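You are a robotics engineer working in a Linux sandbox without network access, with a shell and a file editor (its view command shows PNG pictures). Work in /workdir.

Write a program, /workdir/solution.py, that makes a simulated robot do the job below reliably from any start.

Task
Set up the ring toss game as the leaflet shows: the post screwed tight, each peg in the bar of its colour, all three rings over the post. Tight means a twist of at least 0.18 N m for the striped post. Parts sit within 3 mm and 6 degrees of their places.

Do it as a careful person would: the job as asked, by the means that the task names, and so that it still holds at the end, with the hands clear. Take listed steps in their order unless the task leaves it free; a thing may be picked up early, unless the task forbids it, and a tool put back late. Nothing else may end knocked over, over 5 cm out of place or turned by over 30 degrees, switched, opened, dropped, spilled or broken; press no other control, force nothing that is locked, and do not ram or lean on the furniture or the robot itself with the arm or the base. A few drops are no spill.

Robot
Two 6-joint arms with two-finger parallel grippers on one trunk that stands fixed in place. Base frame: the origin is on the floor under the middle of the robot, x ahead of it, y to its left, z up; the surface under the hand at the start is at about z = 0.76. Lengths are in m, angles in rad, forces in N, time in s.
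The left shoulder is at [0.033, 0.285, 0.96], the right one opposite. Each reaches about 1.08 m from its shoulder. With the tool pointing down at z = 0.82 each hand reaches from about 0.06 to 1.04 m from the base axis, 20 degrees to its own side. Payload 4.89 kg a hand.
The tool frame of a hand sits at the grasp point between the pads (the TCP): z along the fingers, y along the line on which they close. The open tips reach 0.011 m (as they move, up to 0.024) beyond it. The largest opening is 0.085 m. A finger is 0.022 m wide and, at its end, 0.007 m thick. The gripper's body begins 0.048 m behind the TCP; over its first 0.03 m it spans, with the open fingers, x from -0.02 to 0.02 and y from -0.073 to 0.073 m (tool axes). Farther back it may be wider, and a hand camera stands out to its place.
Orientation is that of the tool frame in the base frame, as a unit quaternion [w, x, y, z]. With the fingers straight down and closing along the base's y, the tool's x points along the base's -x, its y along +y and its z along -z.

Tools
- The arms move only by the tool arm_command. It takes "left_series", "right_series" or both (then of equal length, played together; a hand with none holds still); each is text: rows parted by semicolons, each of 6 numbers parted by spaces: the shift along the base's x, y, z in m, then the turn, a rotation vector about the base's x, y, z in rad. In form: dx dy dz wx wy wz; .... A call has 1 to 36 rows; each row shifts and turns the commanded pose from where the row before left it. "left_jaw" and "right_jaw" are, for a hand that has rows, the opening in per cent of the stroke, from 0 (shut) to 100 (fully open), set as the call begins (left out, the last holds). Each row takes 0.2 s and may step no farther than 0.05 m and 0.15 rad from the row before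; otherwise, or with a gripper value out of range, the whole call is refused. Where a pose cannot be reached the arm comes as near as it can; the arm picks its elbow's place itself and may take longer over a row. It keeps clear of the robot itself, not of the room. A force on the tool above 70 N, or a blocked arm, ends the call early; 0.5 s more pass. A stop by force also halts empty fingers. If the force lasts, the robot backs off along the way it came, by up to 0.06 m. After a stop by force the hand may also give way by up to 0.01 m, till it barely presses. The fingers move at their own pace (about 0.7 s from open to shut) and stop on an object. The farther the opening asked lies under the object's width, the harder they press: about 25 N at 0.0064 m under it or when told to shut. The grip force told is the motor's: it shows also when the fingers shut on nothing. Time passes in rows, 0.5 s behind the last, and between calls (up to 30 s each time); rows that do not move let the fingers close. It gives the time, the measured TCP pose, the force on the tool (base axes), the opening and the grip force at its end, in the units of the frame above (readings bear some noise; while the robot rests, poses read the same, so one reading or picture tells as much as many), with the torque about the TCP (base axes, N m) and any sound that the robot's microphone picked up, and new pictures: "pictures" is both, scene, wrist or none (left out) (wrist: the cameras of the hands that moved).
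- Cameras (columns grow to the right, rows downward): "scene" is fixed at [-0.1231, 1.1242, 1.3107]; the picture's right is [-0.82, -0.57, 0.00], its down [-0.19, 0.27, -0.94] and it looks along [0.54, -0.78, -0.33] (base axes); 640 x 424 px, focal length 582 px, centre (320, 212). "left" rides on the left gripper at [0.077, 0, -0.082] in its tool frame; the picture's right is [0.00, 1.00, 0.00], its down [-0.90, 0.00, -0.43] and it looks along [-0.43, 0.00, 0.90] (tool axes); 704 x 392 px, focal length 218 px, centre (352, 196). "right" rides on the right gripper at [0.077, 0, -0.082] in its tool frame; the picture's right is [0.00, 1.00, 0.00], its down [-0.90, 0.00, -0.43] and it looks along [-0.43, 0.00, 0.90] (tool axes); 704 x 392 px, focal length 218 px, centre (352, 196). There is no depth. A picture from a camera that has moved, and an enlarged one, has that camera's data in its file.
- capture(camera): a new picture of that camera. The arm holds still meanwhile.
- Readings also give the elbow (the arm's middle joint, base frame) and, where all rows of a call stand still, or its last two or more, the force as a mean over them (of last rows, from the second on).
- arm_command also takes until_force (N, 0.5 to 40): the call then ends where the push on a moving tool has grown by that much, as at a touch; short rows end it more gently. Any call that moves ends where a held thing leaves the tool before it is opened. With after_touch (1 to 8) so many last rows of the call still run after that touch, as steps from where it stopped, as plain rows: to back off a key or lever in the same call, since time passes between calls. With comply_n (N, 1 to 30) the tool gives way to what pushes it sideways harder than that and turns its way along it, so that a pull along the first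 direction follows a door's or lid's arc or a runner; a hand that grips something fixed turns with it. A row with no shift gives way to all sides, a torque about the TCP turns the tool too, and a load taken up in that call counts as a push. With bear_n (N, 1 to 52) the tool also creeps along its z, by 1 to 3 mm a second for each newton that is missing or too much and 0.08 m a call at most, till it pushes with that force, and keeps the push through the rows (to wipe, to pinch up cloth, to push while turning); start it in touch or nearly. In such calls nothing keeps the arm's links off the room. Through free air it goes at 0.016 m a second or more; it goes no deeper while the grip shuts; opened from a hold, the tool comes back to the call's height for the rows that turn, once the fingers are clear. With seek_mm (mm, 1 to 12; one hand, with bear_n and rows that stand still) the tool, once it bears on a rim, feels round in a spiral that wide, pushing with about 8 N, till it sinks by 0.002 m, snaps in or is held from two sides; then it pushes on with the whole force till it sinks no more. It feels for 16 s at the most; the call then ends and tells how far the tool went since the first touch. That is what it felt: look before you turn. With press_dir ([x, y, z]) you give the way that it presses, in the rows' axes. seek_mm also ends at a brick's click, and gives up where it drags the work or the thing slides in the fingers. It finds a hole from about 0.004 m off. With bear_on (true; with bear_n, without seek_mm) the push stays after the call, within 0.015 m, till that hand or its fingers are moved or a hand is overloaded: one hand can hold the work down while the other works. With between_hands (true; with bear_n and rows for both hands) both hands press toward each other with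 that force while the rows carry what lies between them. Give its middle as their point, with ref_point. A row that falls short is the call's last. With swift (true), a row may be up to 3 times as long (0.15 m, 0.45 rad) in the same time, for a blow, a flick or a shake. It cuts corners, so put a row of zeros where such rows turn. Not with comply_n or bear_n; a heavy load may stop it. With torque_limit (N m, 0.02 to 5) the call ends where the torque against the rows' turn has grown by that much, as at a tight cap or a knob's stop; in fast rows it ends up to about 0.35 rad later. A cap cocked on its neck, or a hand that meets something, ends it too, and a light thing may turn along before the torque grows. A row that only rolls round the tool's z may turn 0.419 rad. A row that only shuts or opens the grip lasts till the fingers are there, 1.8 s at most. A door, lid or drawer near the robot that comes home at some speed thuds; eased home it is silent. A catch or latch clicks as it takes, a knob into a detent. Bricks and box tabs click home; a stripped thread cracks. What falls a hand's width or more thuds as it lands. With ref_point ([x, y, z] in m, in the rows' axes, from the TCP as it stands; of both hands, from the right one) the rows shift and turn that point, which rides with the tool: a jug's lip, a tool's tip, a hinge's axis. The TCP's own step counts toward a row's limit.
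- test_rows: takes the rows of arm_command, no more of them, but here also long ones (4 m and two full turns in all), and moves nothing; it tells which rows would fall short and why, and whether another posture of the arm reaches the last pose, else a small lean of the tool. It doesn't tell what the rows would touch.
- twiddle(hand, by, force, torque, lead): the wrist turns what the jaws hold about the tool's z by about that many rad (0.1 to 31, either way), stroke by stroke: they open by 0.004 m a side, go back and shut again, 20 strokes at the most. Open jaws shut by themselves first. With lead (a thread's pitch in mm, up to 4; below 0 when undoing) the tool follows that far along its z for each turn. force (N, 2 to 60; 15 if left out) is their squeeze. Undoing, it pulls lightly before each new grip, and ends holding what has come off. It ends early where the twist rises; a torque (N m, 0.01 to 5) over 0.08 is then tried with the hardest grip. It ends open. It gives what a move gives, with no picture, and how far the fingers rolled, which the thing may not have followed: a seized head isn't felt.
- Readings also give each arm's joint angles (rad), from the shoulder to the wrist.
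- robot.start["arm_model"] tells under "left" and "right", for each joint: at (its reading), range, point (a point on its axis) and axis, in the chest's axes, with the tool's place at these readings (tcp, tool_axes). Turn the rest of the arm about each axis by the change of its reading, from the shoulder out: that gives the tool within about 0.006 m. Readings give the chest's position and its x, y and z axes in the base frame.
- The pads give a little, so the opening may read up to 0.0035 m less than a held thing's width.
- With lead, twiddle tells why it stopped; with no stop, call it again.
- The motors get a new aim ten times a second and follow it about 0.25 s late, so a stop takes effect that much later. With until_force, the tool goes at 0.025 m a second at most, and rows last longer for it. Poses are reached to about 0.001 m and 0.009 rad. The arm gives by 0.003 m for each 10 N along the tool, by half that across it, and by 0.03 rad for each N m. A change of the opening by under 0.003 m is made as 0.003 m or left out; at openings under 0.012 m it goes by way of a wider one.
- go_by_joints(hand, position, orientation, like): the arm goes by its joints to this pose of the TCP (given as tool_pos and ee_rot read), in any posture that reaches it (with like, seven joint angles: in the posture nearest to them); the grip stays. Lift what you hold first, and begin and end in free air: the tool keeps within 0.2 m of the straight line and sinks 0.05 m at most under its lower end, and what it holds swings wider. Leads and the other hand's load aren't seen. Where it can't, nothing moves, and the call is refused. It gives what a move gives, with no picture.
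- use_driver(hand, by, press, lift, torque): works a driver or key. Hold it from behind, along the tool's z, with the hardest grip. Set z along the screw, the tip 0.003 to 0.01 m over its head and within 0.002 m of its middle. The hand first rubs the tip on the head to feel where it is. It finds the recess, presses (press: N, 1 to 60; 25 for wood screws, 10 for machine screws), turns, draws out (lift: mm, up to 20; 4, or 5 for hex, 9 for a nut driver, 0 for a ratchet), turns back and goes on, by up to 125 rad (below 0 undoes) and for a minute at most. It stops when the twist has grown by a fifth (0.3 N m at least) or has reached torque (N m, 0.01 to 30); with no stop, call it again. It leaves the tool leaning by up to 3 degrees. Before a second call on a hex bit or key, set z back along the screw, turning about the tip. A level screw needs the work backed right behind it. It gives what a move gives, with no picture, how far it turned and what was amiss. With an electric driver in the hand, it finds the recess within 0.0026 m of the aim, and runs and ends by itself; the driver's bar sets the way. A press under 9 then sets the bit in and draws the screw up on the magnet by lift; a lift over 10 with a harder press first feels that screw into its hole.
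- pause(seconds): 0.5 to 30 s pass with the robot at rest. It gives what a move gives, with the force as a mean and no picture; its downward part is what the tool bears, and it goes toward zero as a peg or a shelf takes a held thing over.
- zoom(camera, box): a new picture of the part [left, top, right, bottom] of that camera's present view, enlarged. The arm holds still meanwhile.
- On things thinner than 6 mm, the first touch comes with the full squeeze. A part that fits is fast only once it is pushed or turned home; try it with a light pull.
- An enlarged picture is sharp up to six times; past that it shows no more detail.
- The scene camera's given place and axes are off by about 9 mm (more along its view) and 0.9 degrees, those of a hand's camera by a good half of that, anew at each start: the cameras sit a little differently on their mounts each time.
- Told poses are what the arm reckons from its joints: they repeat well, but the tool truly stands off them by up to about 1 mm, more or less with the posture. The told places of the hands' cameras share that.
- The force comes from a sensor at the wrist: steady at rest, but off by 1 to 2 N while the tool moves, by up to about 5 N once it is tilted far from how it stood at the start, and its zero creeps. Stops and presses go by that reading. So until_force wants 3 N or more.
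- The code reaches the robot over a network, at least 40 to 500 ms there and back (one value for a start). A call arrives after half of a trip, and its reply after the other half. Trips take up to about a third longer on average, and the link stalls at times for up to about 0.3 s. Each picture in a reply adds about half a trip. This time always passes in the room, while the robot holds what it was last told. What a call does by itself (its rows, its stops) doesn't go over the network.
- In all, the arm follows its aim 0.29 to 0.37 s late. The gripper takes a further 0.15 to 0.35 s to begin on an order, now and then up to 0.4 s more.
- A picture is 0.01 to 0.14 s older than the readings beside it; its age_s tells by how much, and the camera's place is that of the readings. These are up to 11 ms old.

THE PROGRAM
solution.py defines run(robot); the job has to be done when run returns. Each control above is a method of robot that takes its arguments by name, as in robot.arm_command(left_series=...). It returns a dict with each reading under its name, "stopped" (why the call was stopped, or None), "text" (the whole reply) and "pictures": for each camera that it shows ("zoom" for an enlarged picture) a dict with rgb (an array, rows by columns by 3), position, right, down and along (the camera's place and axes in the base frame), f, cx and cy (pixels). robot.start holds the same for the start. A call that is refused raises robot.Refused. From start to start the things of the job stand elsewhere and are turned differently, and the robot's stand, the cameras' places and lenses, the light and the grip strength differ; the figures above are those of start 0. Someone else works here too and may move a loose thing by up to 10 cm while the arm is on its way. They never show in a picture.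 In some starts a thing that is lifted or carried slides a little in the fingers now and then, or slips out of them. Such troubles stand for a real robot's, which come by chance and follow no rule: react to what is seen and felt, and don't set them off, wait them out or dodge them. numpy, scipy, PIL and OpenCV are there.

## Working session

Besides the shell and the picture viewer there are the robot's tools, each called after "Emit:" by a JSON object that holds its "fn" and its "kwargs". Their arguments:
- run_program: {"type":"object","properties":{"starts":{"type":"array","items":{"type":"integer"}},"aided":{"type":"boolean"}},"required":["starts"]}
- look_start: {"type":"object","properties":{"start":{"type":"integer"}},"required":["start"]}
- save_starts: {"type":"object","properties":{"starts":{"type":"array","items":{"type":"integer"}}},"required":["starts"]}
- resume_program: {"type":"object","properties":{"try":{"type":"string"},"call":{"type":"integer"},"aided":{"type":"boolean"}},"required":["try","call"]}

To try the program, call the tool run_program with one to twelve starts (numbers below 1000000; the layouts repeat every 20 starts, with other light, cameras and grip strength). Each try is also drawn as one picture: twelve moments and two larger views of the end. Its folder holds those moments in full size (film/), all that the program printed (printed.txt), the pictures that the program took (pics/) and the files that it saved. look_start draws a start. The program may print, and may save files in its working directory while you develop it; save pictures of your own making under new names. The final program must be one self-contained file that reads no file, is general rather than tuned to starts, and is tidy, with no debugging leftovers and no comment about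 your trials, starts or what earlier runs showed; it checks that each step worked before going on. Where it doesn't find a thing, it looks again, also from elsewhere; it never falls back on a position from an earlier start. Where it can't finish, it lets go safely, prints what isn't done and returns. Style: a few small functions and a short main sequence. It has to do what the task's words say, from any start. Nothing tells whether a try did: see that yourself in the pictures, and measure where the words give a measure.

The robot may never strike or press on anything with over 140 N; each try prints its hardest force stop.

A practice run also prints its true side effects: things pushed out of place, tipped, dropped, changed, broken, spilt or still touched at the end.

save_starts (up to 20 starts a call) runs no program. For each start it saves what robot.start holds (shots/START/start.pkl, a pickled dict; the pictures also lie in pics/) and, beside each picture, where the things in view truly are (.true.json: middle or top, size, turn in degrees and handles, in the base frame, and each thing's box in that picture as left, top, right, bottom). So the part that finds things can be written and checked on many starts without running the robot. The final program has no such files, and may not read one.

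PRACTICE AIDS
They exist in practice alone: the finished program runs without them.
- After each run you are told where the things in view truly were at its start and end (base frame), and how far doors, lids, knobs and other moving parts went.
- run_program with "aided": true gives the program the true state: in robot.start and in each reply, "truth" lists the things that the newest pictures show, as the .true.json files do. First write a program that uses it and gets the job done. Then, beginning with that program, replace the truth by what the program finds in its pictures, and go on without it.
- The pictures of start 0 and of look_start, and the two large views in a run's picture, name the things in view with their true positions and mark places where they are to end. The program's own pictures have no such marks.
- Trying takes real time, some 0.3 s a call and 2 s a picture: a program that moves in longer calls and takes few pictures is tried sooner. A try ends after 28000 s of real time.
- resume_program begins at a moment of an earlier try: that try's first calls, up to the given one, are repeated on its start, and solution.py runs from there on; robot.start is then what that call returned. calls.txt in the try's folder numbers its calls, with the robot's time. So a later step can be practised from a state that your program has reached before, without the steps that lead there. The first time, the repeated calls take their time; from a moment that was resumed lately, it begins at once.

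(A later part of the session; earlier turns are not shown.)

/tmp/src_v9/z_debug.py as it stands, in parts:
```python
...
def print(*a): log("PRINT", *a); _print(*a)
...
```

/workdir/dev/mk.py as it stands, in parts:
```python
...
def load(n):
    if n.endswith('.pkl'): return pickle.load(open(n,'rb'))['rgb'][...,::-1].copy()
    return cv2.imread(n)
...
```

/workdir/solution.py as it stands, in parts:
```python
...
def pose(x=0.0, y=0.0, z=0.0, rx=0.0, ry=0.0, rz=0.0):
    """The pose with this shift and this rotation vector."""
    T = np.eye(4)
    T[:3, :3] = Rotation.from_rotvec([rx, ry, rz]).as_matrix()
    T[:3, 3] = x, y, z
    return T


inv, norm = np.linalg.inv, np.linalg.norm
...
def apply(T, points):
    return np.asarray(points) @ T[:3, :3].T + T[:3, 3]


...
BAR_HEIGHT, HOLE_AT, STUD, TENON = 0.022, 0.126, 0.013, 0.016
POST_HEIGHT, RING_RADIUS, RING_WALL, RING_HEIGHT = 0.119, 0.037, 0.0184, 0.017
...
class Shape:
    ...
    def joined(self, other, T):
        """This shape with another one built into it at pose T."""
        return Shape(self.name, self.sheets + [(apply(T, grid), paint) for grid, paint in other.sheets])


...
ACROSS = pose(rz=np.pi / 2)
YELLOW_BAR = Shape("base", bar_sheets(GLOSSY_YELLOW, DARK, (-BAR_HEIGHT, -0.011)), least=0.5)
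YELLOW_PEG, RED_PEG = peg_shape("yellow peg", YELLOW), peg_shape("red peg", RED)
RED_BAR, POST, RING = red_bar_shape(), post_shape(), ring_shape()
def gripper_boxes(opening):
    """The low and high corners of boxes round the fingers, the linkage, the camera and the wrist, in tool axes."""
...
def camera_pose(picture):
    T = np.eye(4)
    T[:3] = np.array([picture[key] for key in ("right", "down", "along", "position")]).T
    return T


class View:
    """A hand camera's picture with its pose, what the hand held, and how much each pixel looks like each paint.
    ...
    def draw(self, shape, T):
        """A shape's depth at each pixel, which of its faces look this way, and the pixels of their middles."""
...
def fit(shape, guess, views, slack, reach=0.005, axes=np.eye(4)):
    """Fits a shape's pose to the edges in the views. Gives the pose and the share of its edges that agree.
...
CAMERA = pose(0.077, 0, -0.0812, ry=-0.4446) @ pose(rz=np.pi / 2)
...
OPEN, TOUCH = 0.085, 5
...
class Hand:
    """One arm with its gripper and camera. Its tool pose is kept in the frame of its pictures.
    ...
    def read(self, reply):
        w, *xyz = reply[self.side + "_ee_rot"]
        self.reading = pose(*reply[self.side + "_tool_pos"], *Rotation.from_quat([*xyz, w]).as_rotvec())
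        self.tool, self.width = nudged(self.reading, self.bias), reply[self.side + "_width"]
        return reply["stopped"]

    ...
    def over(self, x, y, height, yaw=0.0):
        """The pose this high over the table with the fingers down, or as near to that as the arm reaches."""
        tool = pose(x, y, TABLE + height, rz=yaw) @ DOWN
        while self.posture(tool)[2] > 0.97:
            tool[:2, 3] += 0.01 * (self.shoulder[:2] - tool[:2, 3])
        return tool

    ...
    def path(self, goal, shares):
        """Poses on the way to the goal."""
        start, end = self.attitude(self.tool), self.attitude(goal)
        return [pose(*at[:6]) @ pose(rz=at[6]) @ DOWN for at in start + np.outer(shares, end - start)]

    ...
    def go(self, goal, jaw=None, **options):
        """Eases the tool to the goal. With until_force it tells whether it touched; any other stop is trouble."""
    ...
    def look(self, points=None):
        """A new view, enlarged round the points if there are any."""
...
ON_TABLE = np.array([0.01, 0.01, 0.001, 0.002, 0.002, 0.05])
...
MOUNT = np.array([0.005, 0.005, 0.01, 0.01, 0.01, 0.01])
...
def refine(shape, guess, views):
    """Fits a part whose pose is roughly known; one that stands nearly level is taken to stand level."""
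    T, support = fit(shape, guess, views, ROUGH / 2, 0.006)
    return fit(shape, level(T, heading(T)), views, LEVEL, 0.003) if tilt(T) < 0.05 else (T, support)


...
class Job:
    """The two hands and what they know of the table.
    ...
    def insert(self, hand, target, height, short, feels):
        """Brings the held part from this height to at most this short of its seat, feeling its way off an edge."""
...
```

```bash
cd /workdir; python3 - <<'E'
import cv2,numpy as np
sets={5612:(274,277,284,289),5855:(291,294,301,305),6094:(273,276,283,288),6324:(265,268,275,280)}
rows=[]
for s,ks in sets.items():
    r=[]
    for k in ks:
        im=cv2.imread(f'runs/041_start{s}/pics/{k:03d}_zoom.png'); im=cv2.resize(im,(440,245)); cv2.putText(im,f'{s} #{k}',(5,22),0,0.7,(0,255,255),2); r.append(im)
    rows.append(np.hstack(r))
cv2.imwrite('dev/touch41.png',np.vstack(rows))
ims=[]
for k in (324,327,336,338,362,365,385,388):
    im=cv2.imread(f'runs/041_start5855/pics/{k:03d}_zoom.png'); im=cv2.resize(im,(440,245)); cv2.putText(im,f'#{k}',(5,22),0,0.7,(0,255,255),2); ims.append(im)
cv2.imwrite('dev/ring5855.png',np.vstack([np.hstack(ims[:4]),np.hstack(ims[4:])]))
E
```

```text
(no output)
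```

View /workdir/dev/touch41.png

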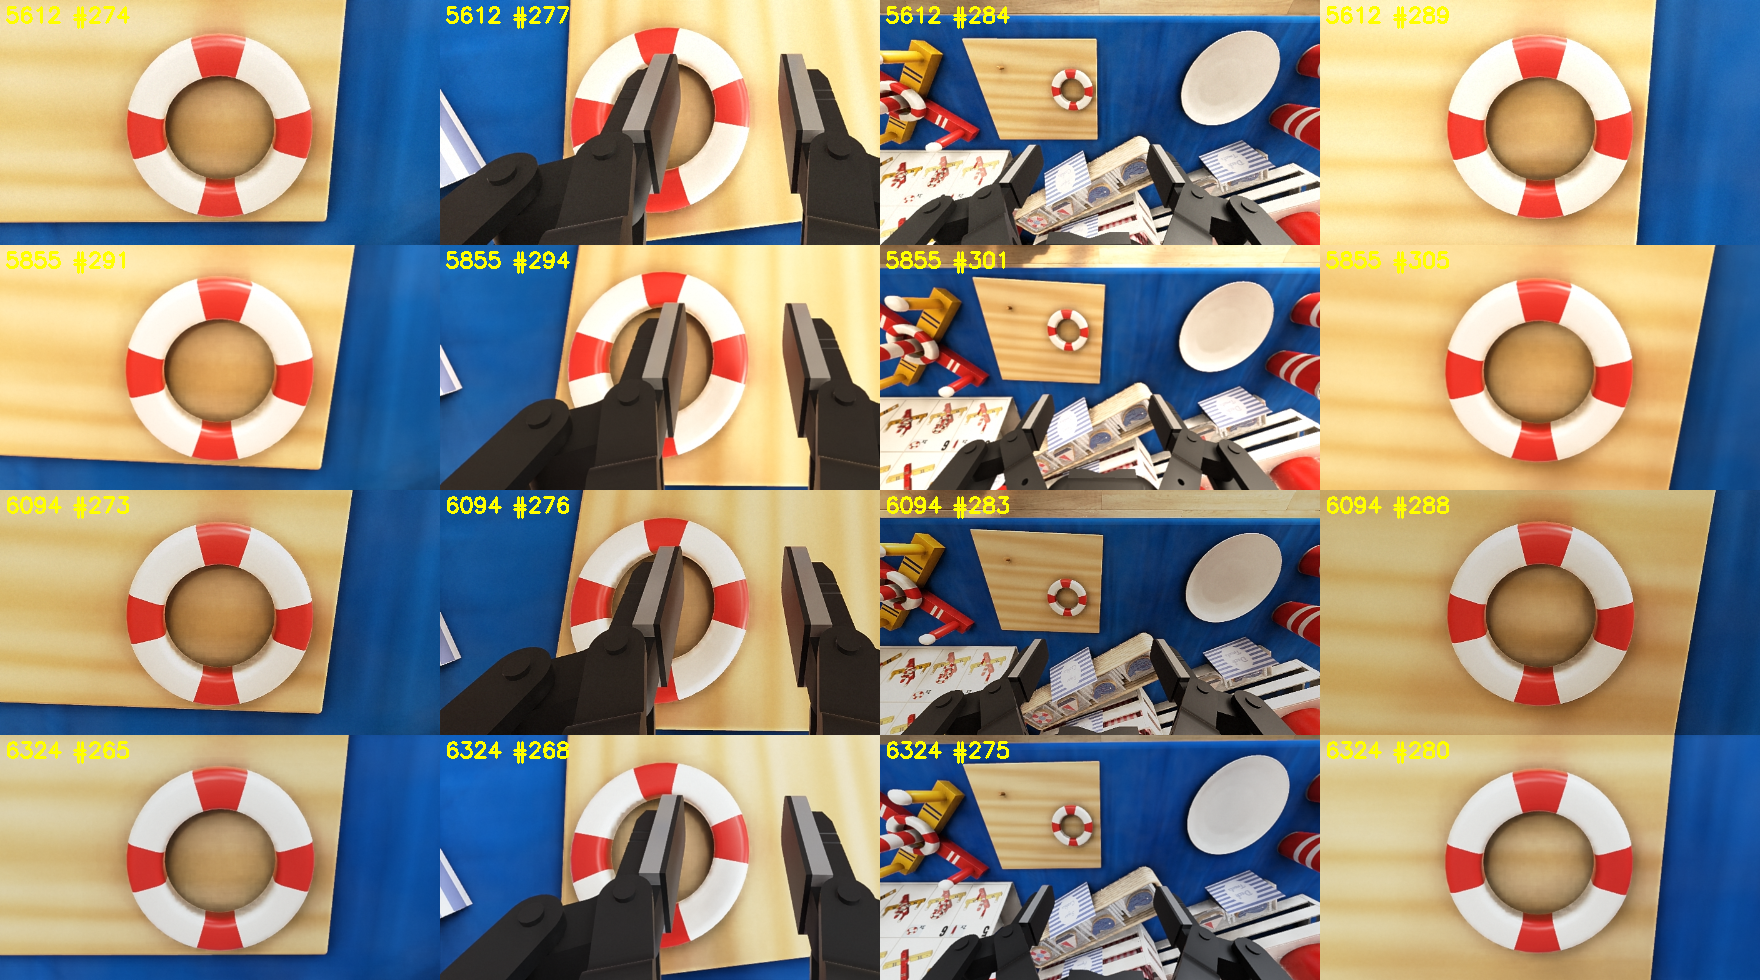

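View /workdir/dev/ring5855.png

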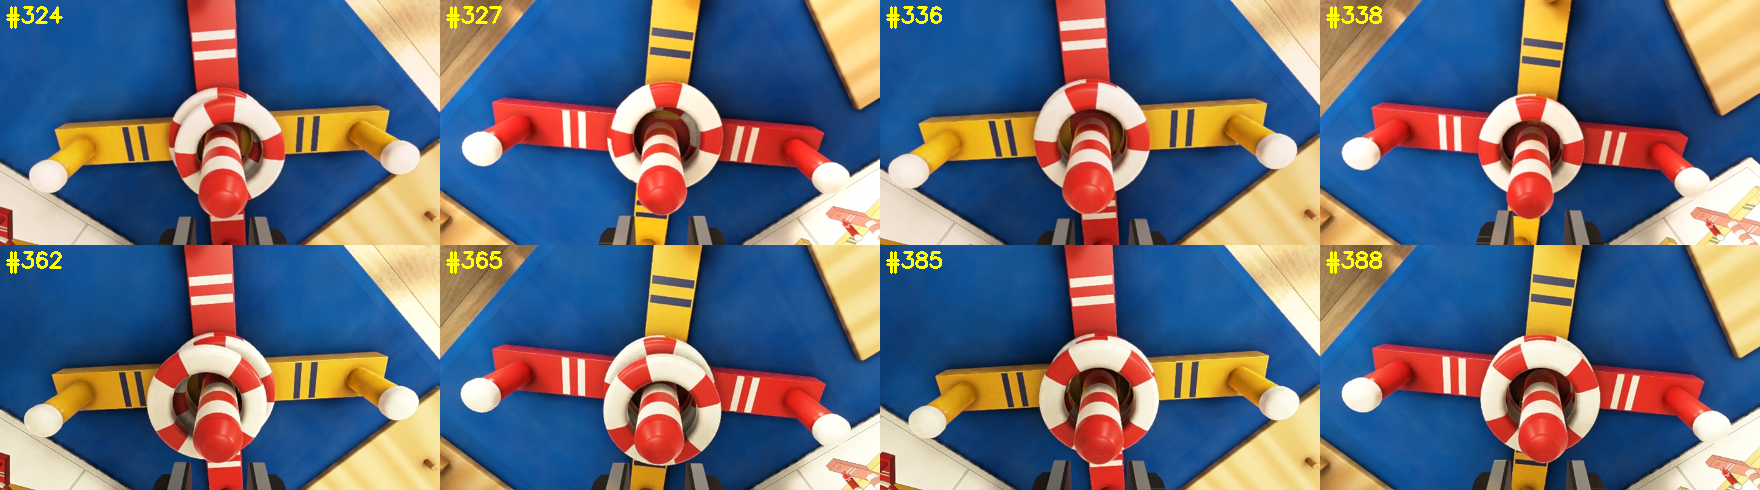

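```bash
cd /workdir; cat dev/refit.py; cat src/a_vis.py; cat runs/041_start5855/pics/385_zoom.json
```

```text
from lab import *
from collections import defaultdict
acc=defaultdict(list); C={}
for r in map(int,sys.argv[1:]):
    for who,name,g,ns,sl,re,ax,T,s in F(r):
        if s<0.42 or len(sl)>6: continue
        vs=[C.setdefault((r,n),None) or C.__setitem__((r,n),V(r,n)) or C[(r,n)] for n in ns]
        T2,s2=fit(SH[name],g,vs,sl,re,ax); acc[(who,name)].append((s,s2,distance(T,T2)*1000))
for k,v in acc.items(): v=np.array(v); print(k,len(v),v.mean(0).round(2),v.min(0).round(2)[:2],v[:,2].max().round(1))
"""Sets up the ring toss game: the red bar, the post, the four pegs and the three rings.

Each part is found by its paints in the hand cameras' pictures and measured by fitting a model to its edges.
"""
from itertools import product

import cv2
import numpy as np
from scipy.linalg import block_diag
from scipy.spatial.distance import cdist
from scipy.spatial.transform import Rotation

# ---------------------------------------------------------------- poses (4 x 4 matrices)


def pose(x=0.0, y=0.0, z=0.0, rx=0.0, ry=0.0, rz=0.0):
    """The pose with this shift and this rotation vector."""
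    T = np.eye(4)
    T[:3, :3] = Rotation.from_rotvec([rx, ry, rz]).as_matrix()
    T[:3, 3] = x, y, z
    return T


inv, norm = np.linalg.inv, np.linalg.norm
DOWN = pose(ry=np.pi)


def unit(v):
    return v / (norm(v, axis=-1, keepdims=True) + 1e-12)


def apply(T, points):
    return np.asarray(points) @ T[:3, :3].T + T[:3, 3]


def nudged(T, step):
    """T shifted, and turned about its own origin, by a step given in base axes."""
    new = pose(0, 0, 0, *step[3:]) @ T
    new[:3, 3] = T[:3, 3] + step[:3]
    return new


def between(A, B):
    """The step that takes pose A to pose B."""
    return np.r_[B[:3, 3] - A[:3, 3], Rotation.from_matrix(B[:3, :3] @ A[:3, :3].T).as_rotvec()]


def distance(A, B):
    return norm(A[:3, 3] - B[:3, 3])


def raised(T, height):
    return pose(z=height) @ T


def heading(T):
    return np.arctan2(T[1, 0], T[0, 0])


def tilt(T):
    return np.arccos(np.clip(T[2, 2], -1, 1))


def level(T, yaw):
    """The upright pose at T's place with this heading."""
    return pose(*T[:3, 3], rz=yaw)


def turns(count, whole=2 * np.pi):
    return [pose(rz=whole * k / count) for k in range(count)]


# ---------------------------------------------------------------- shapes of the parts and of the gripper

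RED, YELLOW, GLOSSY_YELLOW, WHITE, DARK, WOOD, PLAIN, BEHIND = range(8)
TABLE, BOARD, RACK = 0.76, 0.769, 0.789
BAR_HEIGHT, HOLE_AT, STUD, TENON = 0.022, 0.126, 0.013, 0.016
POST_HEIGHT, RING_RADIUS, RING_WALL, RING_HEIGHT = 0.119, 0.037, 0.0184, 0.017
PITCH, TIGHT = 1.25, 0.28


class Shape:
    """A kind of part: a painted mesh, made of closed sheets of four-sided faces.

    stands are its poses as laid out and lies those after a fall. count is how many there are, grip its width in the
    fingers, opening theirs to take it, and spins the number of ways round in which it may be taken and set down.
    least is the share of its edges that a picture has to show for it to count as still there.
    """

    def __init__(self, name, sheets, stands=(), lies=(), count=1, grip=0.036, opening=0.05, spins=48, least=0.3):
        self.name, self.sheets, self.stands, self.lies = name, sheets, list(stands), list(lies)
        self.count, self.grip, self.opening, self.spins, self.least = count, grip, opening, spins, least
        quads, paints, ends, sides = [], [], [], []
        for grid, paint in sheets:
            beside = np.roll(grid, -1, axis=1)
            face = sum(map(len, quads)) + np.arange(paint.size).reshape(paint.shape)
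            quads.append(np.stack([grid[:-1], beside[:-1], beside[1:], grid[1:]], 2).reshape(-1, 4, 3))
            paints.append(paint.ravel())
            ends += [np.stack([grid[:-1], grid[1:]], 2), np.stack([grid[1:-1], beside[1:-1]], 2)]
            sides += [np.stack([face, np.roll(face, 1, axis=1)], 2), np.stack([face[:-1], face[1:]], 2)]
        self.quads, self.paint = np.concatenate(quads), np.concatenate(paints)
        self.ends = np.concatenate([e.reshape(-1, 2, 3) for e in ends])
        self.sides = np.concatenate([s.reshape(-1, 2) for s in sides])
        self.centre = self.quads.mean(1)
        self.normal = unit(np.cross(self.quads[:, 2] - self.quads[:, 0], self.quads[:, 3] - self.quads[:, 1]))
        corners = self.quads.reshape(-1, 3)
        self.points = corners[np.unique(np.rint(corners / 0.005), axis=0, return_index=True)[1]]
        self.box = np.array([[corners.min(0), corners.max(0)]])
        self.middle = self.box[0].mean(0)

    def joined(self, other, T):
        """This shape with another one built into it at pose T."""
        return Shape(self.name, self.sheets + [(apply(T, grid), paint) for grid, paint in other.sheets])


def lathe(profile, x=0.0, around=32, fine=0.004):
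    """A sheet turned about z from (radius, height, paint up to the next point)."""
    rows, paints = [profile[0][:2]], []
    for (r0, z0, paint), (r1, z1, _) in zip(profile, profile[1:]):
        count = int(np.hypot(r1 - r0, z1 - z0) / fine) + 1
        rows += list(np.linspace([r0, z0], [r1, z1], count + 1)[1:])
        paints += [paint] * count
    r, z = np.array(rows).T[:, :, None]
    angle = np.arange(around) * 2 * np.pi / around
    grid = np.stack([x + r * np.cos(angle), r * np.sin(angle), z + 0 * angle], 2)
    return grid, np.repeat(np.array(paints)[:, None], around, 1)


def bar_sheets(paint, stripe, notch, holes=()):
    """A bar along x with its top at z = 0; notch gives its foot and top in the middle."""
    cuts = np.r_[0.006, 0.0184, np.linspace(0.0185, 0.069, 8), 0.075, 0.083, np.linspace(0.089, 0.15, 10)]
    across, grid = np.linspace(0.018, -0.018, 6), []
    for x in np.r_[-cuts[::-1], cuts]:
        foot, top = notch if abs(x) < 0.01845 else (-BAR_HEIGHT, 0.0)
        grid.append([(x, y, top) for y in across] + [(x, y, foot) for y in across[::-1]])
    grid = np.array([[(-0.15, 0, -0.011)] * 12] + grid + [[(0.15, 0, -0.011)] * 12])
    middle = np.abs(grid[:-1, 0, 0] + grid[1:, 0, 0]) / 2
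    paints = np.full((len(middle), 12), paint)
    paints[np.abs(np.abs(middle - 0.079) - 0.007) < 0.001, :5] = stripe
    holes = [(-HOLE_AT, 0.0063), (HOLE_AT, 0.0063), *holes]
    return [(grid, paints)] + [lathe([(r + 0.002, 1e-4, paint), (r, 1e-4, DARK), (0, 1e-4, DARK)], x, 20, 1)
                               for x, r in holes]


def lying(radius):
    """The ways a round part lies on its side."""
    return [pose(z=TABLE + 0.004 + radius) @ turn @ pose(ry=np.pi / 2) for turn in turns(48)]


def peg_shape(name, paint):
    """A peg with its shoulder at z = 0."""
    shaft = [(0, -TENON, WOOD), (0.0058, -TENON, WOOD), (0.0058, 0, PLAIN), (0.01, 0, paint), (0.01, 0.055, PLAIN)]
    head = [(0.012 * np.sin(a), 0.064 - 0.012 * np.cos(a), WHITE) for a in np.linspace(0.9, np.pi, 10)]
    lies = lying(0.01) + [pose(z=TABLE + TENON + 0.004)]
    return Shape(name, [lathe(shaft + head)], [pose(z=RACK)], lies, 2, grip=0.02, opening=0.044)


def post_shape():
    """The post with its foot at z = 0."""
    bands = [(0.0145, 0.02 * k, RED if k % 2 else WHITE) for k in range(6)]
    top = [(0.0145, 0.108, RED), (0.009, 0.1175, RED), (0, POST_HEIGHT, RED)]
    lies = lying(0.0145) + [pose(z=TABLE + BAR_HEIGHT + 0.004)]
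    return Shape("post", [lathe([(0, 0, PLAIN)] + bands + top)], [pose(z=BOARD)], lies, grip=0.029, opening=0.053)


def ring_shape():
    """A ring about z with its middle at z = 0; its wall is a rounded square."""
    angle = np.linspace(-np.pi / 2, 1.5 * np.pi, 25)
    wall = np.stack([np.cos(angle), np.sin(angle)], 1)
    wall *= np.sum(np.abs(wall) ** 3.5, 1, keepdims=True) ** (-1 / 3.5) * [RING_WALL / 2, RING_HEIGHT / 2]
    grid, paint = lathe([(RING_RADIUS + r, z, WHITE) for r, z in wall], around=48)
    paint[:, np.arange(48) % 12 < 4] = RED
    stands = [pose(z=BOARD + RING_HEIGHT / 2) @ turn for turn in turns(9, np.pi / 2)]
    lies = [raised(T, height) for T in stands for height in (-0.009, 0.013, 0.03, 0.047)]
    return Shape("ring", [(grid, paint)], stands, lies, 3, grip=0.02, opening=0.034)


def rolled(quarters):
    """A roll of a bar about the line through its middle."""
    return pose(z=-BAR_HEIGHT / 2, rx=quarters * np.pi / 2) @ pose(z=BAR_HEIGHT / 2)


def red_bar_shape():
    """The red bar; it may fall on either side or on its back."""
    stands = [pose(z=z + BAR_HEIGHT) @ turn for z in (BOARD, TABLE) for turn in turns(45, np.pi)]
    lies = [raised(T, height) @ rolled(k) for T in stands[45:] for k, height in ((1, 0.012), (2, 0.005), (3, 0.012))]
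    return Shape("red bar", bar_sheets(RED, WHITE, (-0.011, 0.0), [(0.0, 0.0046)]), stands, lies, spins=2, least=0.5)


ACROSS = pose(rz=np.pi / 2)
YELLOW_BAR = Shape("base", bar_sheets(GLOSSY_YELLOW, DARK, (-BAR_HEIGHT, -0.011)), least=0.5)
YELLOW_PEG, RED_PEG = peg_shape("yellow peg", YELLOW), peg_shape("red peg", RED)
RED_BAR, POST, RING = red_bar_shape(), post_shape(), ring_shape()


def gripper_boxes(opening):
    """The low and high corners of boxes round the fingers, the linkage, the camera and the wrist, in tool axes."""
    o = opening / 2
    finger = np.array([[(-0.011, o, -0.014), (0.011, o + 0.007, 0.024)],
                       [(-0.011, o, -0.02), (0.011, o + 0.015, 0.017)],
                       [(-0.016, o, -0.04), (0.016, o + 0.035, -0.017)],
                       [(-0.02, o, -0.055), (0.02, min(o + 0.045, 0.073), -0.04)]])
    body = [[(-0.02, -0.07, -0.105), (0.02, 0.07, -0.055)], [(-0.056, -0.015, -0.125), (0, 0.015, -0.087)],
            [(0, -0.015, -0.13), (0.1, 0.015, -0.085)], [(-0.04, -0.04, -0.3), (0.04, 0.04, -0.105)]]
    return np.concatenate([finger, np.sort(finger * [1, -1, 1], 1), body])


# ---------------------------------------------------------------- seeing


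def ramp(value, low, high):
    return np.clip((value - low) / (high - low), 0, 1)


def camera_pose(picture):
    T = np.eye(4)
    T[:3] = np.array([picture[key] for key in ("right", "down", "along", "position")]).T
    return T


class View:
    """A hand camera's picture with its pose, what the hand held, and how much each pixel looks like each paint.

    Glossy yellow takes in the pale shades of a flat face under glare; plain yellow has to differ from wood.
    """

    def __init__(self, picture, mount, tool, opening, load=None, held=None):
        self.told, self.tool, self.boxes = camera_pose(picture), tool, gripper_boxes(opening)[:8]
        self.camera = self.told @ mount
        self.f, self.middle = picture["f"], np.array([picture["cx"], picture["cy"]]) - 0.5
        self.rgb = cv2.GaussianBlur(picture["rgb"].astype(np.float32), (0, 0), 0.7)
        self.last = np.array(self.rgb.shape[1::-1]) - 1
        r, g, b = self.rgb.transpose(2, 0, 1) + 4
        most, least = np.maximum(np.maximum(r, g), b), np.minimum(np.minimum(r, g), b)
        self.paints = np.stack([
            ramp((r - g) / most, 0.2, 0.35) * ramp((g - b) / (most - least + 1), 0.4, 0.28),
            ramp((g - b) / most, 0.36, 0.5),
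            ramp((g - b) / most, 0.1, 0.25),
            ramp(least / most, 0.55, 0.72) * ramp(most, 60, 100),
            ramp(most / cv2.dilate(most, np.ones((11, 11))), 0.85, 0.65) * ramp((b - r) / most, 0.7, 0.5),
            ramp((r - b) / most, 0.1, 0.25) * ramp((r - g) / most, 0.5, 0.4),
            0 * r, 0 * r], 2)
        self.load, self.cover = load, load and self.draw(load, tool @ held)[0]

    def project(self, points, camera=None):
        """Pixels and depths of points in the base frame."""
        local = apply(inv(self.camera if camera is None else camera), points)
        depth = np.maximum(local[..., 2], 1e-3)
        return self.f * local[..., :2] / depth[..., None] + self.middle, depth

    def holds(self, pixels, border=0):
        return np.all((pixels >= border) & (pixels <= self.last - border), axis=-1)

    def draw(self, shape, T):
        """A shape's depth at each pixel, which of its faces look this way, and the pixels of their middles."""
        front = np.sum(shape.normal * (apply(inv(T), self.camera[:3, 3]) - shape.centre), 1) > 0
        corners, depths = self.project(apply(T, shape.quads))
        nearest = np.full(self.rgb.shape[:2], 9.0, np.float32)
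        drawn = np.flatnonzero(front & self.holds(corners, -200).all(1))
        depth, polygons = depths.mean(1), np.rint(np.clip(corners, -999, 9999)).astype(np.int32)
        for face in drawn[np.argsort(-depth[drawn])]:
            cv2.fillConvexPoly(nearest, polygons[face], float(depth[face]))
        return nearest, front, corners.mean(1)

    def hides(self, points):
        """Which of the points lie behind the gripper."""
        eye = apply(inv(self.tool), self.camera[:3, 3])
        rays = apply(inv(self.tool), points) - eye + 1e-9
        cuts = np.sort((self.boxes - eye) / rays[:, None, None], 2)
        enter, leave = cuts[:, :, 0].max(2), cuts[:, :, 1].min(2)
        return np.any((enter < leave) & (enter < 0.97) & (leave > 0), 1)

    def likeness(self, pixels, paint):
        col, row = np.clip(np.rint(pixels), 0, self.last).astype(int).T
        return self.paints[row.T, col.T, paint]


def outline(shape, T, view):
    """The unhidden edges of a shape: points on it, their pixels, normals there, paints on both sides, depths."""
    nearest, front, middles = view.draw(shape, T)
    if view.load not in (None, shape):
        nearest = np.minimum(nearest, view.cover)
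    paints = np.where(front, shape.paint, BEHIND)[shape.sides]
    inner = np.take_along_axis(shape.sides, paints.argmin(1)[:, None], 1)[:, 0]
    paints.sort(1)
    keep = (paints[:, 0] != paints[:, 1]) & (paints != PLAIN).all(1)
    ends, inner, paints = shape.ends[keep], inner[keep], paints[keep]
    points = ends.mean(1)
    tips, _ = view.project(apply(T, ends))
    pixels, depth = view.project(apply(T, points))
    normals = unit(tips[:, 1] - tips[:, 0]) @ [[0, 1], [-1, 0]]
    normals *= np.sign(np.sum(normals * (pixels - middles[inner]), 1))[:, None]
    keep = view.holds(pixels, 3) & (norm(tips[:, 1] - tips[:, 0], axis=1) > 0.3) & ~view.hides(apply(T, points))
    col, row = np.rint(pixels[keep]).astype(int).T
    keep[keep] = nearest[row, col] > depth[keep] - 0.007
    return points[keep], pixels[keep], normals[keep], paints[keep], depth[keep]


def find_edges(shape, T, view, reach):
    """Where the picture shows each edge of the outline, up to reach (m) off. Also gives the number looked for."""
    points, pixels, normals, paints, depth = outline(shape, T, view)
    if not len(points):
        return points, pixels, normals, 0
    span = int(np.clip(reach * view.f / np.median(depth), 2, 60))
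    steps = np.arange(-2 * span - 4, 2 * span + 5) / 2
    line = pixels[:, None] + steps[:, None] * normals[:, None]
    colour = cv2.remap(view.rgb, line.astype(np.float32), None, cv2.INTER_LINEAR, borderMode=cv2.BORDER_REPLICATE)
    slope = norm(colour[:, 5:-3] - colour[:, 3:-5], axis=2)
    inside = view.likeness(line, paints[:, :1])
    outside = np.where(paints[:, 1:] == BEHIND, 1 - 0.8 * inside, view.likeness(line, paints[:, 1:]))
    peak = np.zeros(slope.shape, bool)
    peak[:, 1:-1] = (slope[:, 1:-1] >= slope[:, :-2]) & (slope[:, 1:-1] > slope[:, 2:])
    merit = peak * np.minimum(slope, 25) * inside[:, :-8] * outside[:, 8:] * (1 - 0.3 * np.abs(steps[4:-4]) / span)
    found = np.flatnonzero(merit.max(1) > 3)
    best = merit.argmax(1)[found]
    before, at, after = (slope[found, best + k] for k in (-1, 0, 1))
    offset = steps[best + 4] + 0.25 * (after - before) / (2 * at - before - after)
    return points[found], pixels[found] + offset[:, None] * normals[found], normals[found], len(points)


def fit(shape, guess, views, slack, reach=0.005, axes=np.eye(4)):
    """Fits a shape's pose to the edges in the views. Gives the pose and the share of its edges that agree.

    slack tells how far off the guess may be along and about the given axes. With six more numbers for the
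    camera's mount, the views' cameras are corrected too.
    """
    spread = block_diag(axes[:3, :3], axes[:3, :3], np.eye(len(slack) - 6)) * slack
    x = np.zeros(len(slack))

    def state(x):
        step = spread @ x
        return nudged(guess, step[:6]), [v.told @ pose(*step[6:]) if len(x) > 6 else v.camera for v in views]

    def misses(x):
        T, cameras = state(x)
        return np.concatenate([np.sum((view.project(apply(T, points), camera)[0] - pixels) * normals, 1)
                               for view, camera, (points, pixels, normals, _) in zip(views, cameras, edges)])

    T = guess
    for share in (1, 1, 0.6, 0.35, 0.2):
        edges = [find_edges(shape, T, view, max(share * reach, 0.0008)) for view in views]
        if sum(len(e[0]) for e in edges) < 12:
            return guess, 0.0
        for _ in range(4):
            miss = misses(x)
            weight = 0.3 / (1 + (miss / max(0.5, 1.5 * np.median(np.abs(miss)))) ** 2)
            slopes = np.stack([misses(x + 1e-3 * e) - miss for e in np.eye(len(x))], 1) * 1e3
            x -= np.linalg.solve(slopes.T * weight @ slopes + np.eye(len(x)), slopes.T * weight @ miss + x)
        T, cameras = state(x)
        for view, camera in zip(views, cameras):
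            view.camera = camera
    allowed = np.repeat([0.8 + 0.0004 * v.f / distance(v.camera, T) for v in views], [len(e[0]) for e in edges])
    return T, np.sum(np.abs(misses(x)) < allowed) / (sum(e[3] for e in edges) + 5)


def paint_match(shape, faces, lie, places, view):
    """For a shape in this lie at each of the places, the share of these faces that show their paint."""
    points = places[:, None] + apply(lie, shape.centre[faces])
    pixels, _ = view.project(points)
    seen = np.sum(unit(view.camera[:3, 3] - points) * (shape.normal[faces] @ lie[:3, :3].T), 2) > 0.1
    return np.sum(view.likeness(pixels, shape.paint[faces]) * view.holds(pixels) * seen, 1) / (seen.sum(1) + 0.5)


def candidates(shape, view, lies, low, high, count):
    """The poses, in the given lies anywhere between low and high (x, y), whose paints match best.

    A paint counts only if none of the lies turns it face down.
    """
    grid = np.stack(np.meshgrid(*(np.arange(a, b, 0.003) for a, b in zip(low, high)), [0.0]), -1).reshape(-1, 3)
    shown = set.intersection(*(set(shape.paint[shape.normal @ lie[2, :3] > -0.5]) for lie in lies))
    paints, found = sorted(shown - {WOOD, PLAIN}), []
    for lie in lies:
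        facing = shape.normal @ lie[:3, :3].T @ unit(view.camera[:3, 3] - lie[:3, 3] - grid.mean(0))
        picks = [np.random.default_rng(0).choice(np.flatnonzero((shape.paint == paint) & (facing > -0.3)), 40)
                 for paint in paints]
        pixels, _ = view.project(grid + apply(lie, shape.centre[max(picks[0], key=lambda face: facing[face])]))
        places, score = grid[view.holds(pixels) & (view.likeness(pixels, paints[0]) > 0.2)], 1.0
        for faces in picks:
            match = paint_match(shape, faces, lie, places, view)
            places, score = places[match > 0.25], (score * match)[match > 0.25]
        found += [(score[k], places[k], lie) for k in np.argsort(-score)[:200]]
    best = []
    for _, place, lie in sorted(found, key=lambda f: -f[0]):
        if len(best) < count and all(norm(place - other) > 0.015 for other, _ in best):
            best.append((place, lie))
    return [pose(*place) @ lie for place, lie in best]
{"position": [0.5934, -0.0752, 1.0317], "right": [-0.6389, 0.7693, -0.0046], "down": [0.6927, 0.5779, 0.4314], "along": [0.3346, 0.2725, -0.9021], "f": 454.4, "cx": 348.9, "cy": 287.7, "age_s": 0.035}
```

```bash
cd /workdir; cat > dev/ringcheck.py <<'E'
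import sys,json,glob,os; sys.path.insert(0,'/workdir')
from solution import *
import solution as S
def V(d,k,mount=np.eye(4)):
    p=json.load(open(f'{d}/pics/{k:03d}_zoom.json')); p['rgb']=cv2.imread(f'{d}/pics/{k:03d}_zoom.png')[...,::-1]
    return View(p,mount,camera_pose(p)@inv(CAMERA),0.025)
base=YELLOW_BAR.joined(RED_BAR,ACROSS).joined(POST,pose())
for sh,arm in ((YELLOW_PEG,pose()),(RED_PEG,ACROSS)):
    for a in (-HOLE_AT,HOLE_AT): base=base.joined(sh,arm@pose(a))
def measure(d,ks,xy,lev):
    vs=[V(d,k) for k in ks]
    fits=[fit(base,pose(*xy,0.782,rz=a),vs,ON_TABLE,0.012) for a in np.arange(0,np.pi,0.1)]
    T=max(fits,key=lambda f:f[1])[0]
    for r in (0.008,0.004,0.002): T,s=fit(base,T,vs,np.r_[ON_TABLE,MOUNT],r)
    out=[]
    for l in lev:
        gs=[T@pose(x,y,(l+.5)*RING_HEIGHT,rz=a) for a in np.arange(0,np.pi/2,0.15) for x,y in ((0,0),)]
        R,s2=max((refine(RING,g,vs) for g in gs),key=lambda f:f[1])
        out.append((l,np.round((R[:3,3]-T[:3,3])*1000,2).tolist(),round(s2,2)))
    print(ks,T[:2,3].round(4),round(s,2),out)
d='runs/041_start5855'
measure(d,(285,287),(0.656,-0.023),[0])
measure(d,(324,327),(0.656,-0.023),[1])
measure(d,(336,338),(0.656,-0.023),[1])
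measure(d,(362,365),(0.656,-0.023),[1,2])
measure(d,(374,376),(0.656,-0.023),[1,2])
measure(d,(385,388),(0.656,-0.023),[2])
E
python3 dev/ringcheck.py
```

```text
(285, 287) [ 0.6551 -0.0249] 0.59 [(0, [-0.28, -0.87, 9.39], np.float64(0.66))]
(324, 327) [ 0.6554 -0.0241] 0.57 [(1, [-1.34, 7.74, 26.25], np.float64(0.66))]
(336, 338) [ 0.6554 -0.024 ] 0.57 [(1, [-0.82, 0.26, 26.5], np.float64(0.62))]
(362, 365) [ 0.6549 -0.0248] 0.57 [(1, [-0.93, 0.24, 24.94], np.float64(0.25)), (2, [8.4, -4.33, 43.39], np.float64(0.72))]
(374, 376) [ 0.6553 -0.0247] 0.58 [(1, [-1.77, -0.79, 43.3], np.float64(0.6)), (2, [-1.77, -0.79, 43.3], np.float64(0.6))]
(385, 388) [ 0.6549 -0.0251] 0.58 [(2, [-0.11, -0.83, 43.28], np.float64(0.64))]
```

```bash
cd /workdir; ls shots/0/pics; head -c 900 shots/0/pics/*scene.true.json; echo; tail -3 runs/041_start5855/calls.txt; ls runs/041_start5855/film; cat dev/build.sh; cat dev/state.py | head -30
```

```text
000_left.json
000_left.png
000_left.true.json
000_right.json
000_right.png
000_right.true.json
000_scene.json
000_scene.png
000_scene.true.json
{"time_s": 0.0, "things": [{"name": "yellow base bar", "centre": [0.64, 0.038, 0.777], "size": [0.238, 0.238, 0.035], "yaw": 171.0, "tilt": 0, "foot_top_z": [0.76, 0.795], "box": [260, 234, 383, 250]}, {"name": "red cross bar", "centre": [0.642, 0.409, 0.78], "size": [0.3, 0.036, 0.022], "yaw": -49.0, "tilt": 0, "foot_top_z": [0.769, 0.791], "box": [194, 260, 226, 341]}, {"name": "red peg", "centre": [0.577, -0.166, 0.818], "size": [0.022, 0.022, 0.091], "yaw": -90.0, "tilt": 0, "foot_top_z": [0.773, 0.864], "box": [380, 192, 390, 220]}, {"name": "yellow peg", "centre": [0.577, -0.232, 0.818], "size": [0.022, 0.022, 0.091], "yaw": -90.0, "tilt": 0, "foot_top_z": [0.773, 0.864], "box": [392, 186, 401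, 214]}, {"name": "yellow peg", "centre": [0.577, -0.298, 0.818], "size": [0.022, 0.022, 0.091], "yaw": -90.0, "tilt": 0, "foot_top_z": [0.773, 0.864], "box": [404, 181, 412, 208]}, {"name": "
344 873.7 s arm_command
345 873.8 s zoom
346 880.0 s arm_command
00_0s.png
01_31s.png
02_58s.png
03_83s.png
04_111s.png
05_143s.png
06_293s.png
07_388s.png
08_483s.png
09_599s.png
10_745s.png
11_880s.png
cd /workdir/src; if [ "$1" = final ]; then cat a_vis.py b_hand.py c_job.py > ../solution.py; else cat a_vis.py b_hand.py c_job.py z_debug.py $1 > ../solution.py; fi; cd ..; python3 -c "import solution" && wc -l solution.py; rm -rf __pycache__
"""usage: state.py FOLDER CALL BODY.py -> builds solution.py with the job state at that call embedded"""
import sys,pickle,base64,os,zlib
import numpy as np
folder,call,body=sys.argv[1:4]
S=pickle.load(open(f'/workdir/runs/{folder}/states.pkl','rb'))
call=int(call); k=max(c for c in S if c!='fixed' and c<=call)
d=dict(S[k]); d['fixed']=S['fixed']
print('state',k,[p[0] for p in d['built']],[p[0] for p in d['loose']],d['left']['load'] and d['left']['load'][0],d['right']['load'] and d['right']['load'][0])
open('/tmp/extra.py','w').write("import base64,zlib\nSTATE=pickle.loads(zlib.decompress(base64.b64decode(%r)))\n"%base64.b64encode(zlib.compress(pickle.dumps(d))).decode()+open(body).read())
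os.system('sh /workdir/dev/build.sh /tmp/extra.py')
```

```bash
cd /workdir; cat > /tmp/side.py <<'E'


def run(robot):
    job = Job.__new__(Job)
    class R:
        def __getattr__(s, n): return getattr(robot, n)
    import pickle
    start = dict(robot.start)
    lens = {"f": 218.0, "cx": 352.0, "cy": 196.0}
    start["pictures"] = {s: robot.capture(camera=s)["pictures"][s] for s in ("left", "right")}
    start.setdefault("arm_model", ARM)
    start.setdefault("chest position", [0, 0, 0.96])
    r = R(); r.start = start
    hand = Hand(r, "right")
    x, y = 0.656, -0.023
    for yaw, side in ((0, -0.15), (0, 0.15), (0.8, -0.15), (0.8, 0.15), (-0.8, -0.15), (-0.8, 0.15), (-1.4, 0.15), (-1.4, -0.15)):
        p = apply(pose(x, y, rz=yaw), [0, side, 0])
        hand.go(hand.over(*p[:2], 0.2, yaw), OPEN)
        hand.look(np.array([[x + a, y + b, 0.8] for a in (-0.06, 0.06) for b in (-0.06, 0.06)]))
E
python3 - <<'E'
import pickle
d=pickle.load(open('/workdir/shots/15/start.pkl','rb'))
arm={s:{'point':[list(map(float,d['arm_model'][s]['point'][0]))]} for s in ('left','right')}
open('/workdir/solution.py','w').write(open('/tmp/final_v9.py').read()+f"\nARM = {arm!r}\n"+open('/tmp/side.py').read())
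E
python3 -c "import solution"; rm -rf __pycache__
```

```text
(no output)
```

Emit:
{"fn": "resume_program", "kwargs": {"try": "041_start5855", "call": 346}}

```text
start 5855: the program ran to its end; ended at 912 s after 18 calls; force stops 0; side effects: none; picture: runs/042_start5855/film.png
truly, at the start (base frame, m): yellow base bar middle [0.656, -0.021, 0.777], turned -90.0 degrees; red cross bar middle [0.647, 0.275, 0.78], turned -51.0 degrees; red peg middle [0.561, -0.285, 0.818], turned -88.0 degrees; yellow peg middle [0.564, -0.351, 0.818], turned -88.0 degrees; yellow peg middle [0.566, -0.417, 0.818], turned -88.0 degrees; red peg middle [0.568, -0.483, 0.818], turned -88.0 degrees; lifebuoy ring middle [0.714, 0.346, 0.777], turned -93.0 degrees; lifebuoy ring middle [0.713, -0.262, 0.777], turned 97.0 degrees; lifebuoy ring middle [0.681, -0.401, 0.777], turned 81.0 degrees; striped post middle [0.577, 0.208, 0.828], turned -93.0 degrees; peg board middle [0.65, -0.381, 0.774], turned -88.0 degrees; bar board middle [0.647, 0.275, 0.771], turned -93.0 degrees; striped menu card middle [0.877, -0.504, 0.799], turned -121.0 degrees; ring toss leaflet middle [0.92, -0.07, 0.893], turned -90.0 degrees
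truly, at the end (base frame, m): yellow base bar middle [0.656, -0.023, 0.778], turned -91.0 degrees; red cross bar middle [0.656, -0.023, 0.771], turned 45.0 degrees; red peg middle [0.566, -0.111, 0.811], turned -88.0 degrees; yellow peg middle [0.569, 0.068, 0.812], turned -135.0 degrees; yellow peg middle [0.742, -0.115, 0.812], turned -44.0 degrees; red peg middle [0.745, 0.065, 0.811], turned -89.0 degrees; lifebuoy ring middle [0.653, -0.023, 0.808], turned -130.0 degrees; lifebuoy ring middle [0.655, -0.024, 0.791], turned 118.0 degrees; lifebuoy ring middle [0.655, -0.024, 0.825], turned 84.0 degrees; striped post middle [0.656, -0.023, 0.841], turned -147.0 degrees; bar board middle [0.647, 0.275, 0.771], turned -93.0 degrees; peg board middle [0.65, -0.381, 0.774], turned -88.0 degrees; wrapped whale biscuit middle [0.847, 0.497, 0.813], turned -54.0 degrees; side plate middle [0.63, 0.69, 0.77], turned -90.0 degrees; wrapped whale biscuit middle [0.849, 0.498, 0.795], turned -56.0 degrees; ring toss leaflet middle [0.92, -0.07, 0.893], turned -90.0 degrees
```

```bash
cd /workdir; cp /tmp/final_v9.py solution.py; ls runs/042_start5855/pics | grep png | tail -12; python3 - <<'E'
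import cv2,glob,numpy as np
fs=sorted(glob.glob('runs/042_start5855/pics/*zoom.png'))[-8:]
ims=[cv2.resize(cv2.imread(f),(440,245)) for f in fs]
cv2.imwrite('dev/side5855.png',np.vstack([np.hstack(ims[:4]),np.hstack(ims[4:])]))
E
```

```text
391_left.png
392_right.png
394_zoom.png
396_zoom.png
398_zoom.png
400_zoom.png
402_zoom.png
404_zoom.png
406_zoom.png
408_zoom.png
```

View /workdir/dev/side5855.png

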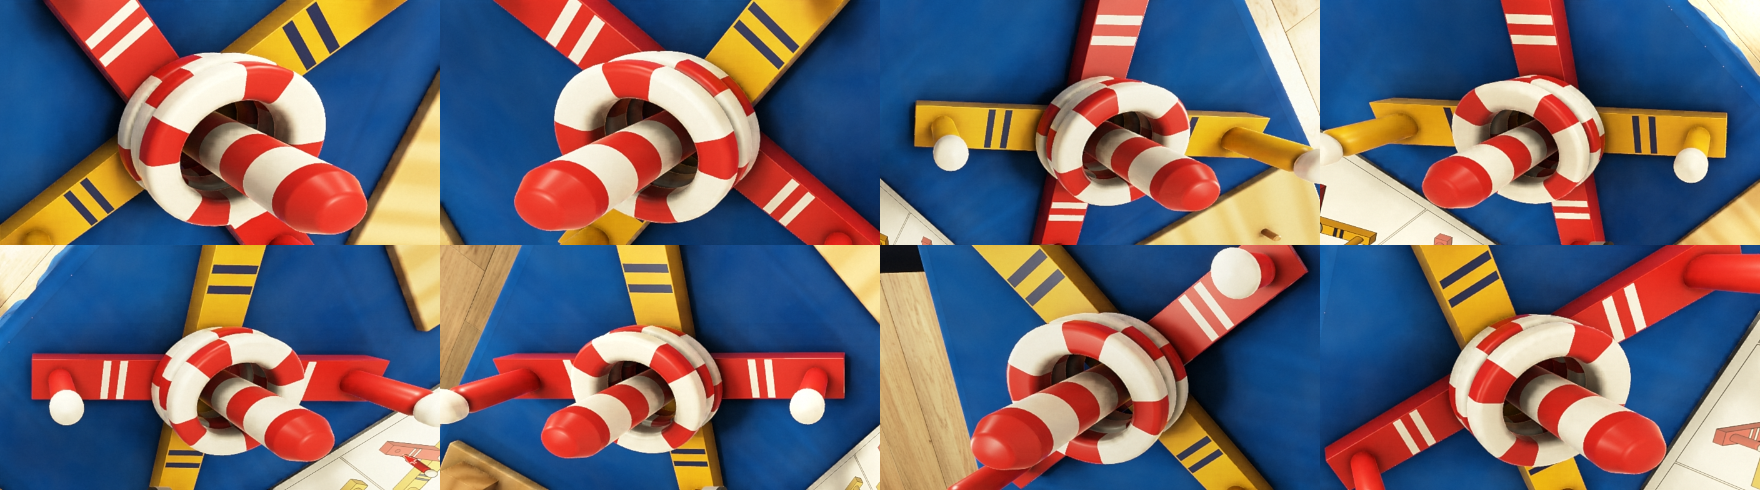

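```bash
cd /workdir; sed -i '/^d=.runs/,$d' dev/ringcheck.py; cat > /tmp/m.py <<'E'
exec(open('/workdir/dev/ringcheck.py').read())
d='runs/042_start5855'
vs=[V(d,k) for k in range(394,409,2)]
for v in vs: v.boxes=gripper_boxes(0.085)[:8]
T=pose(0.656,-0.023,0.782,rz=np.radians(-46.5))
for r in (0.01,0.006,0.003,0.002): T,s=fit(base,T,vs,np.r_[ON_TABLE,MOUNT],r)
print(T[:3,3],s)
above=[(POST,T)]
for l in (2,1,0):
    for v in vs:
        v.load=POST; v.cover=np.min([v.draw(sh,P)[0] for sh,P in above],0)
    R,s=max((fit(RING,T@pose(z=(l+.5)*RING_HEIGHT+0.0008,rz=a),vs,np.array([.003,.003,.001,.002,.002,.1]),0.003) for a in np.arange(0,np.pi/2,0.1)),key=lambda f:f[1])
    o=(R[:3,3]-T[:3,3])*1000
    print(l,o.round(2),round(norm(o[:2]),2),round(s,2))
    for sub in (vs[::2],vs[1::2]):
        R2,_=fit(RING,R,sub,np.array([.003,.003,.0005,.002,.002,.1]),0.002); print('   ',((R2[:3,3]-T[:3,3])*1000).round(2))
    above.append((RING,R))
E
python3 /tmp/m.py; rm -rf __pycache__; cmp solution.py /tmp/final_v9.py && echo restored
```

```text
[ 0.65497032 -0.0249298   0.78298809] 0.5683092357627618
2 [-0.2  -0.87 43.07] 0.89 0.69
    [-0.18 -0.86 43.09]
    [-0.33 -0.78 43.2 ]
1 [-2.1   0.59 25.09] 2.18 0.48
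    [-2.04  0.52 25.08]
    [-2.23  0.73 25.16]
0 [-0.11 -1.09  7.77] 1.1 0.53
    [-0.09 -1.14  7.71]
    [-0.14 -0.99  7.8 ]
restored
```

```bash
cd /workdir; cmp solution.py runs/041_start5005/solution.py && echo "identical to the file of the last batch"; grep -n -E "open\(|pickle|truth|imwrite|imread" solution.py
```

```text
identical to the file of the last batch
```

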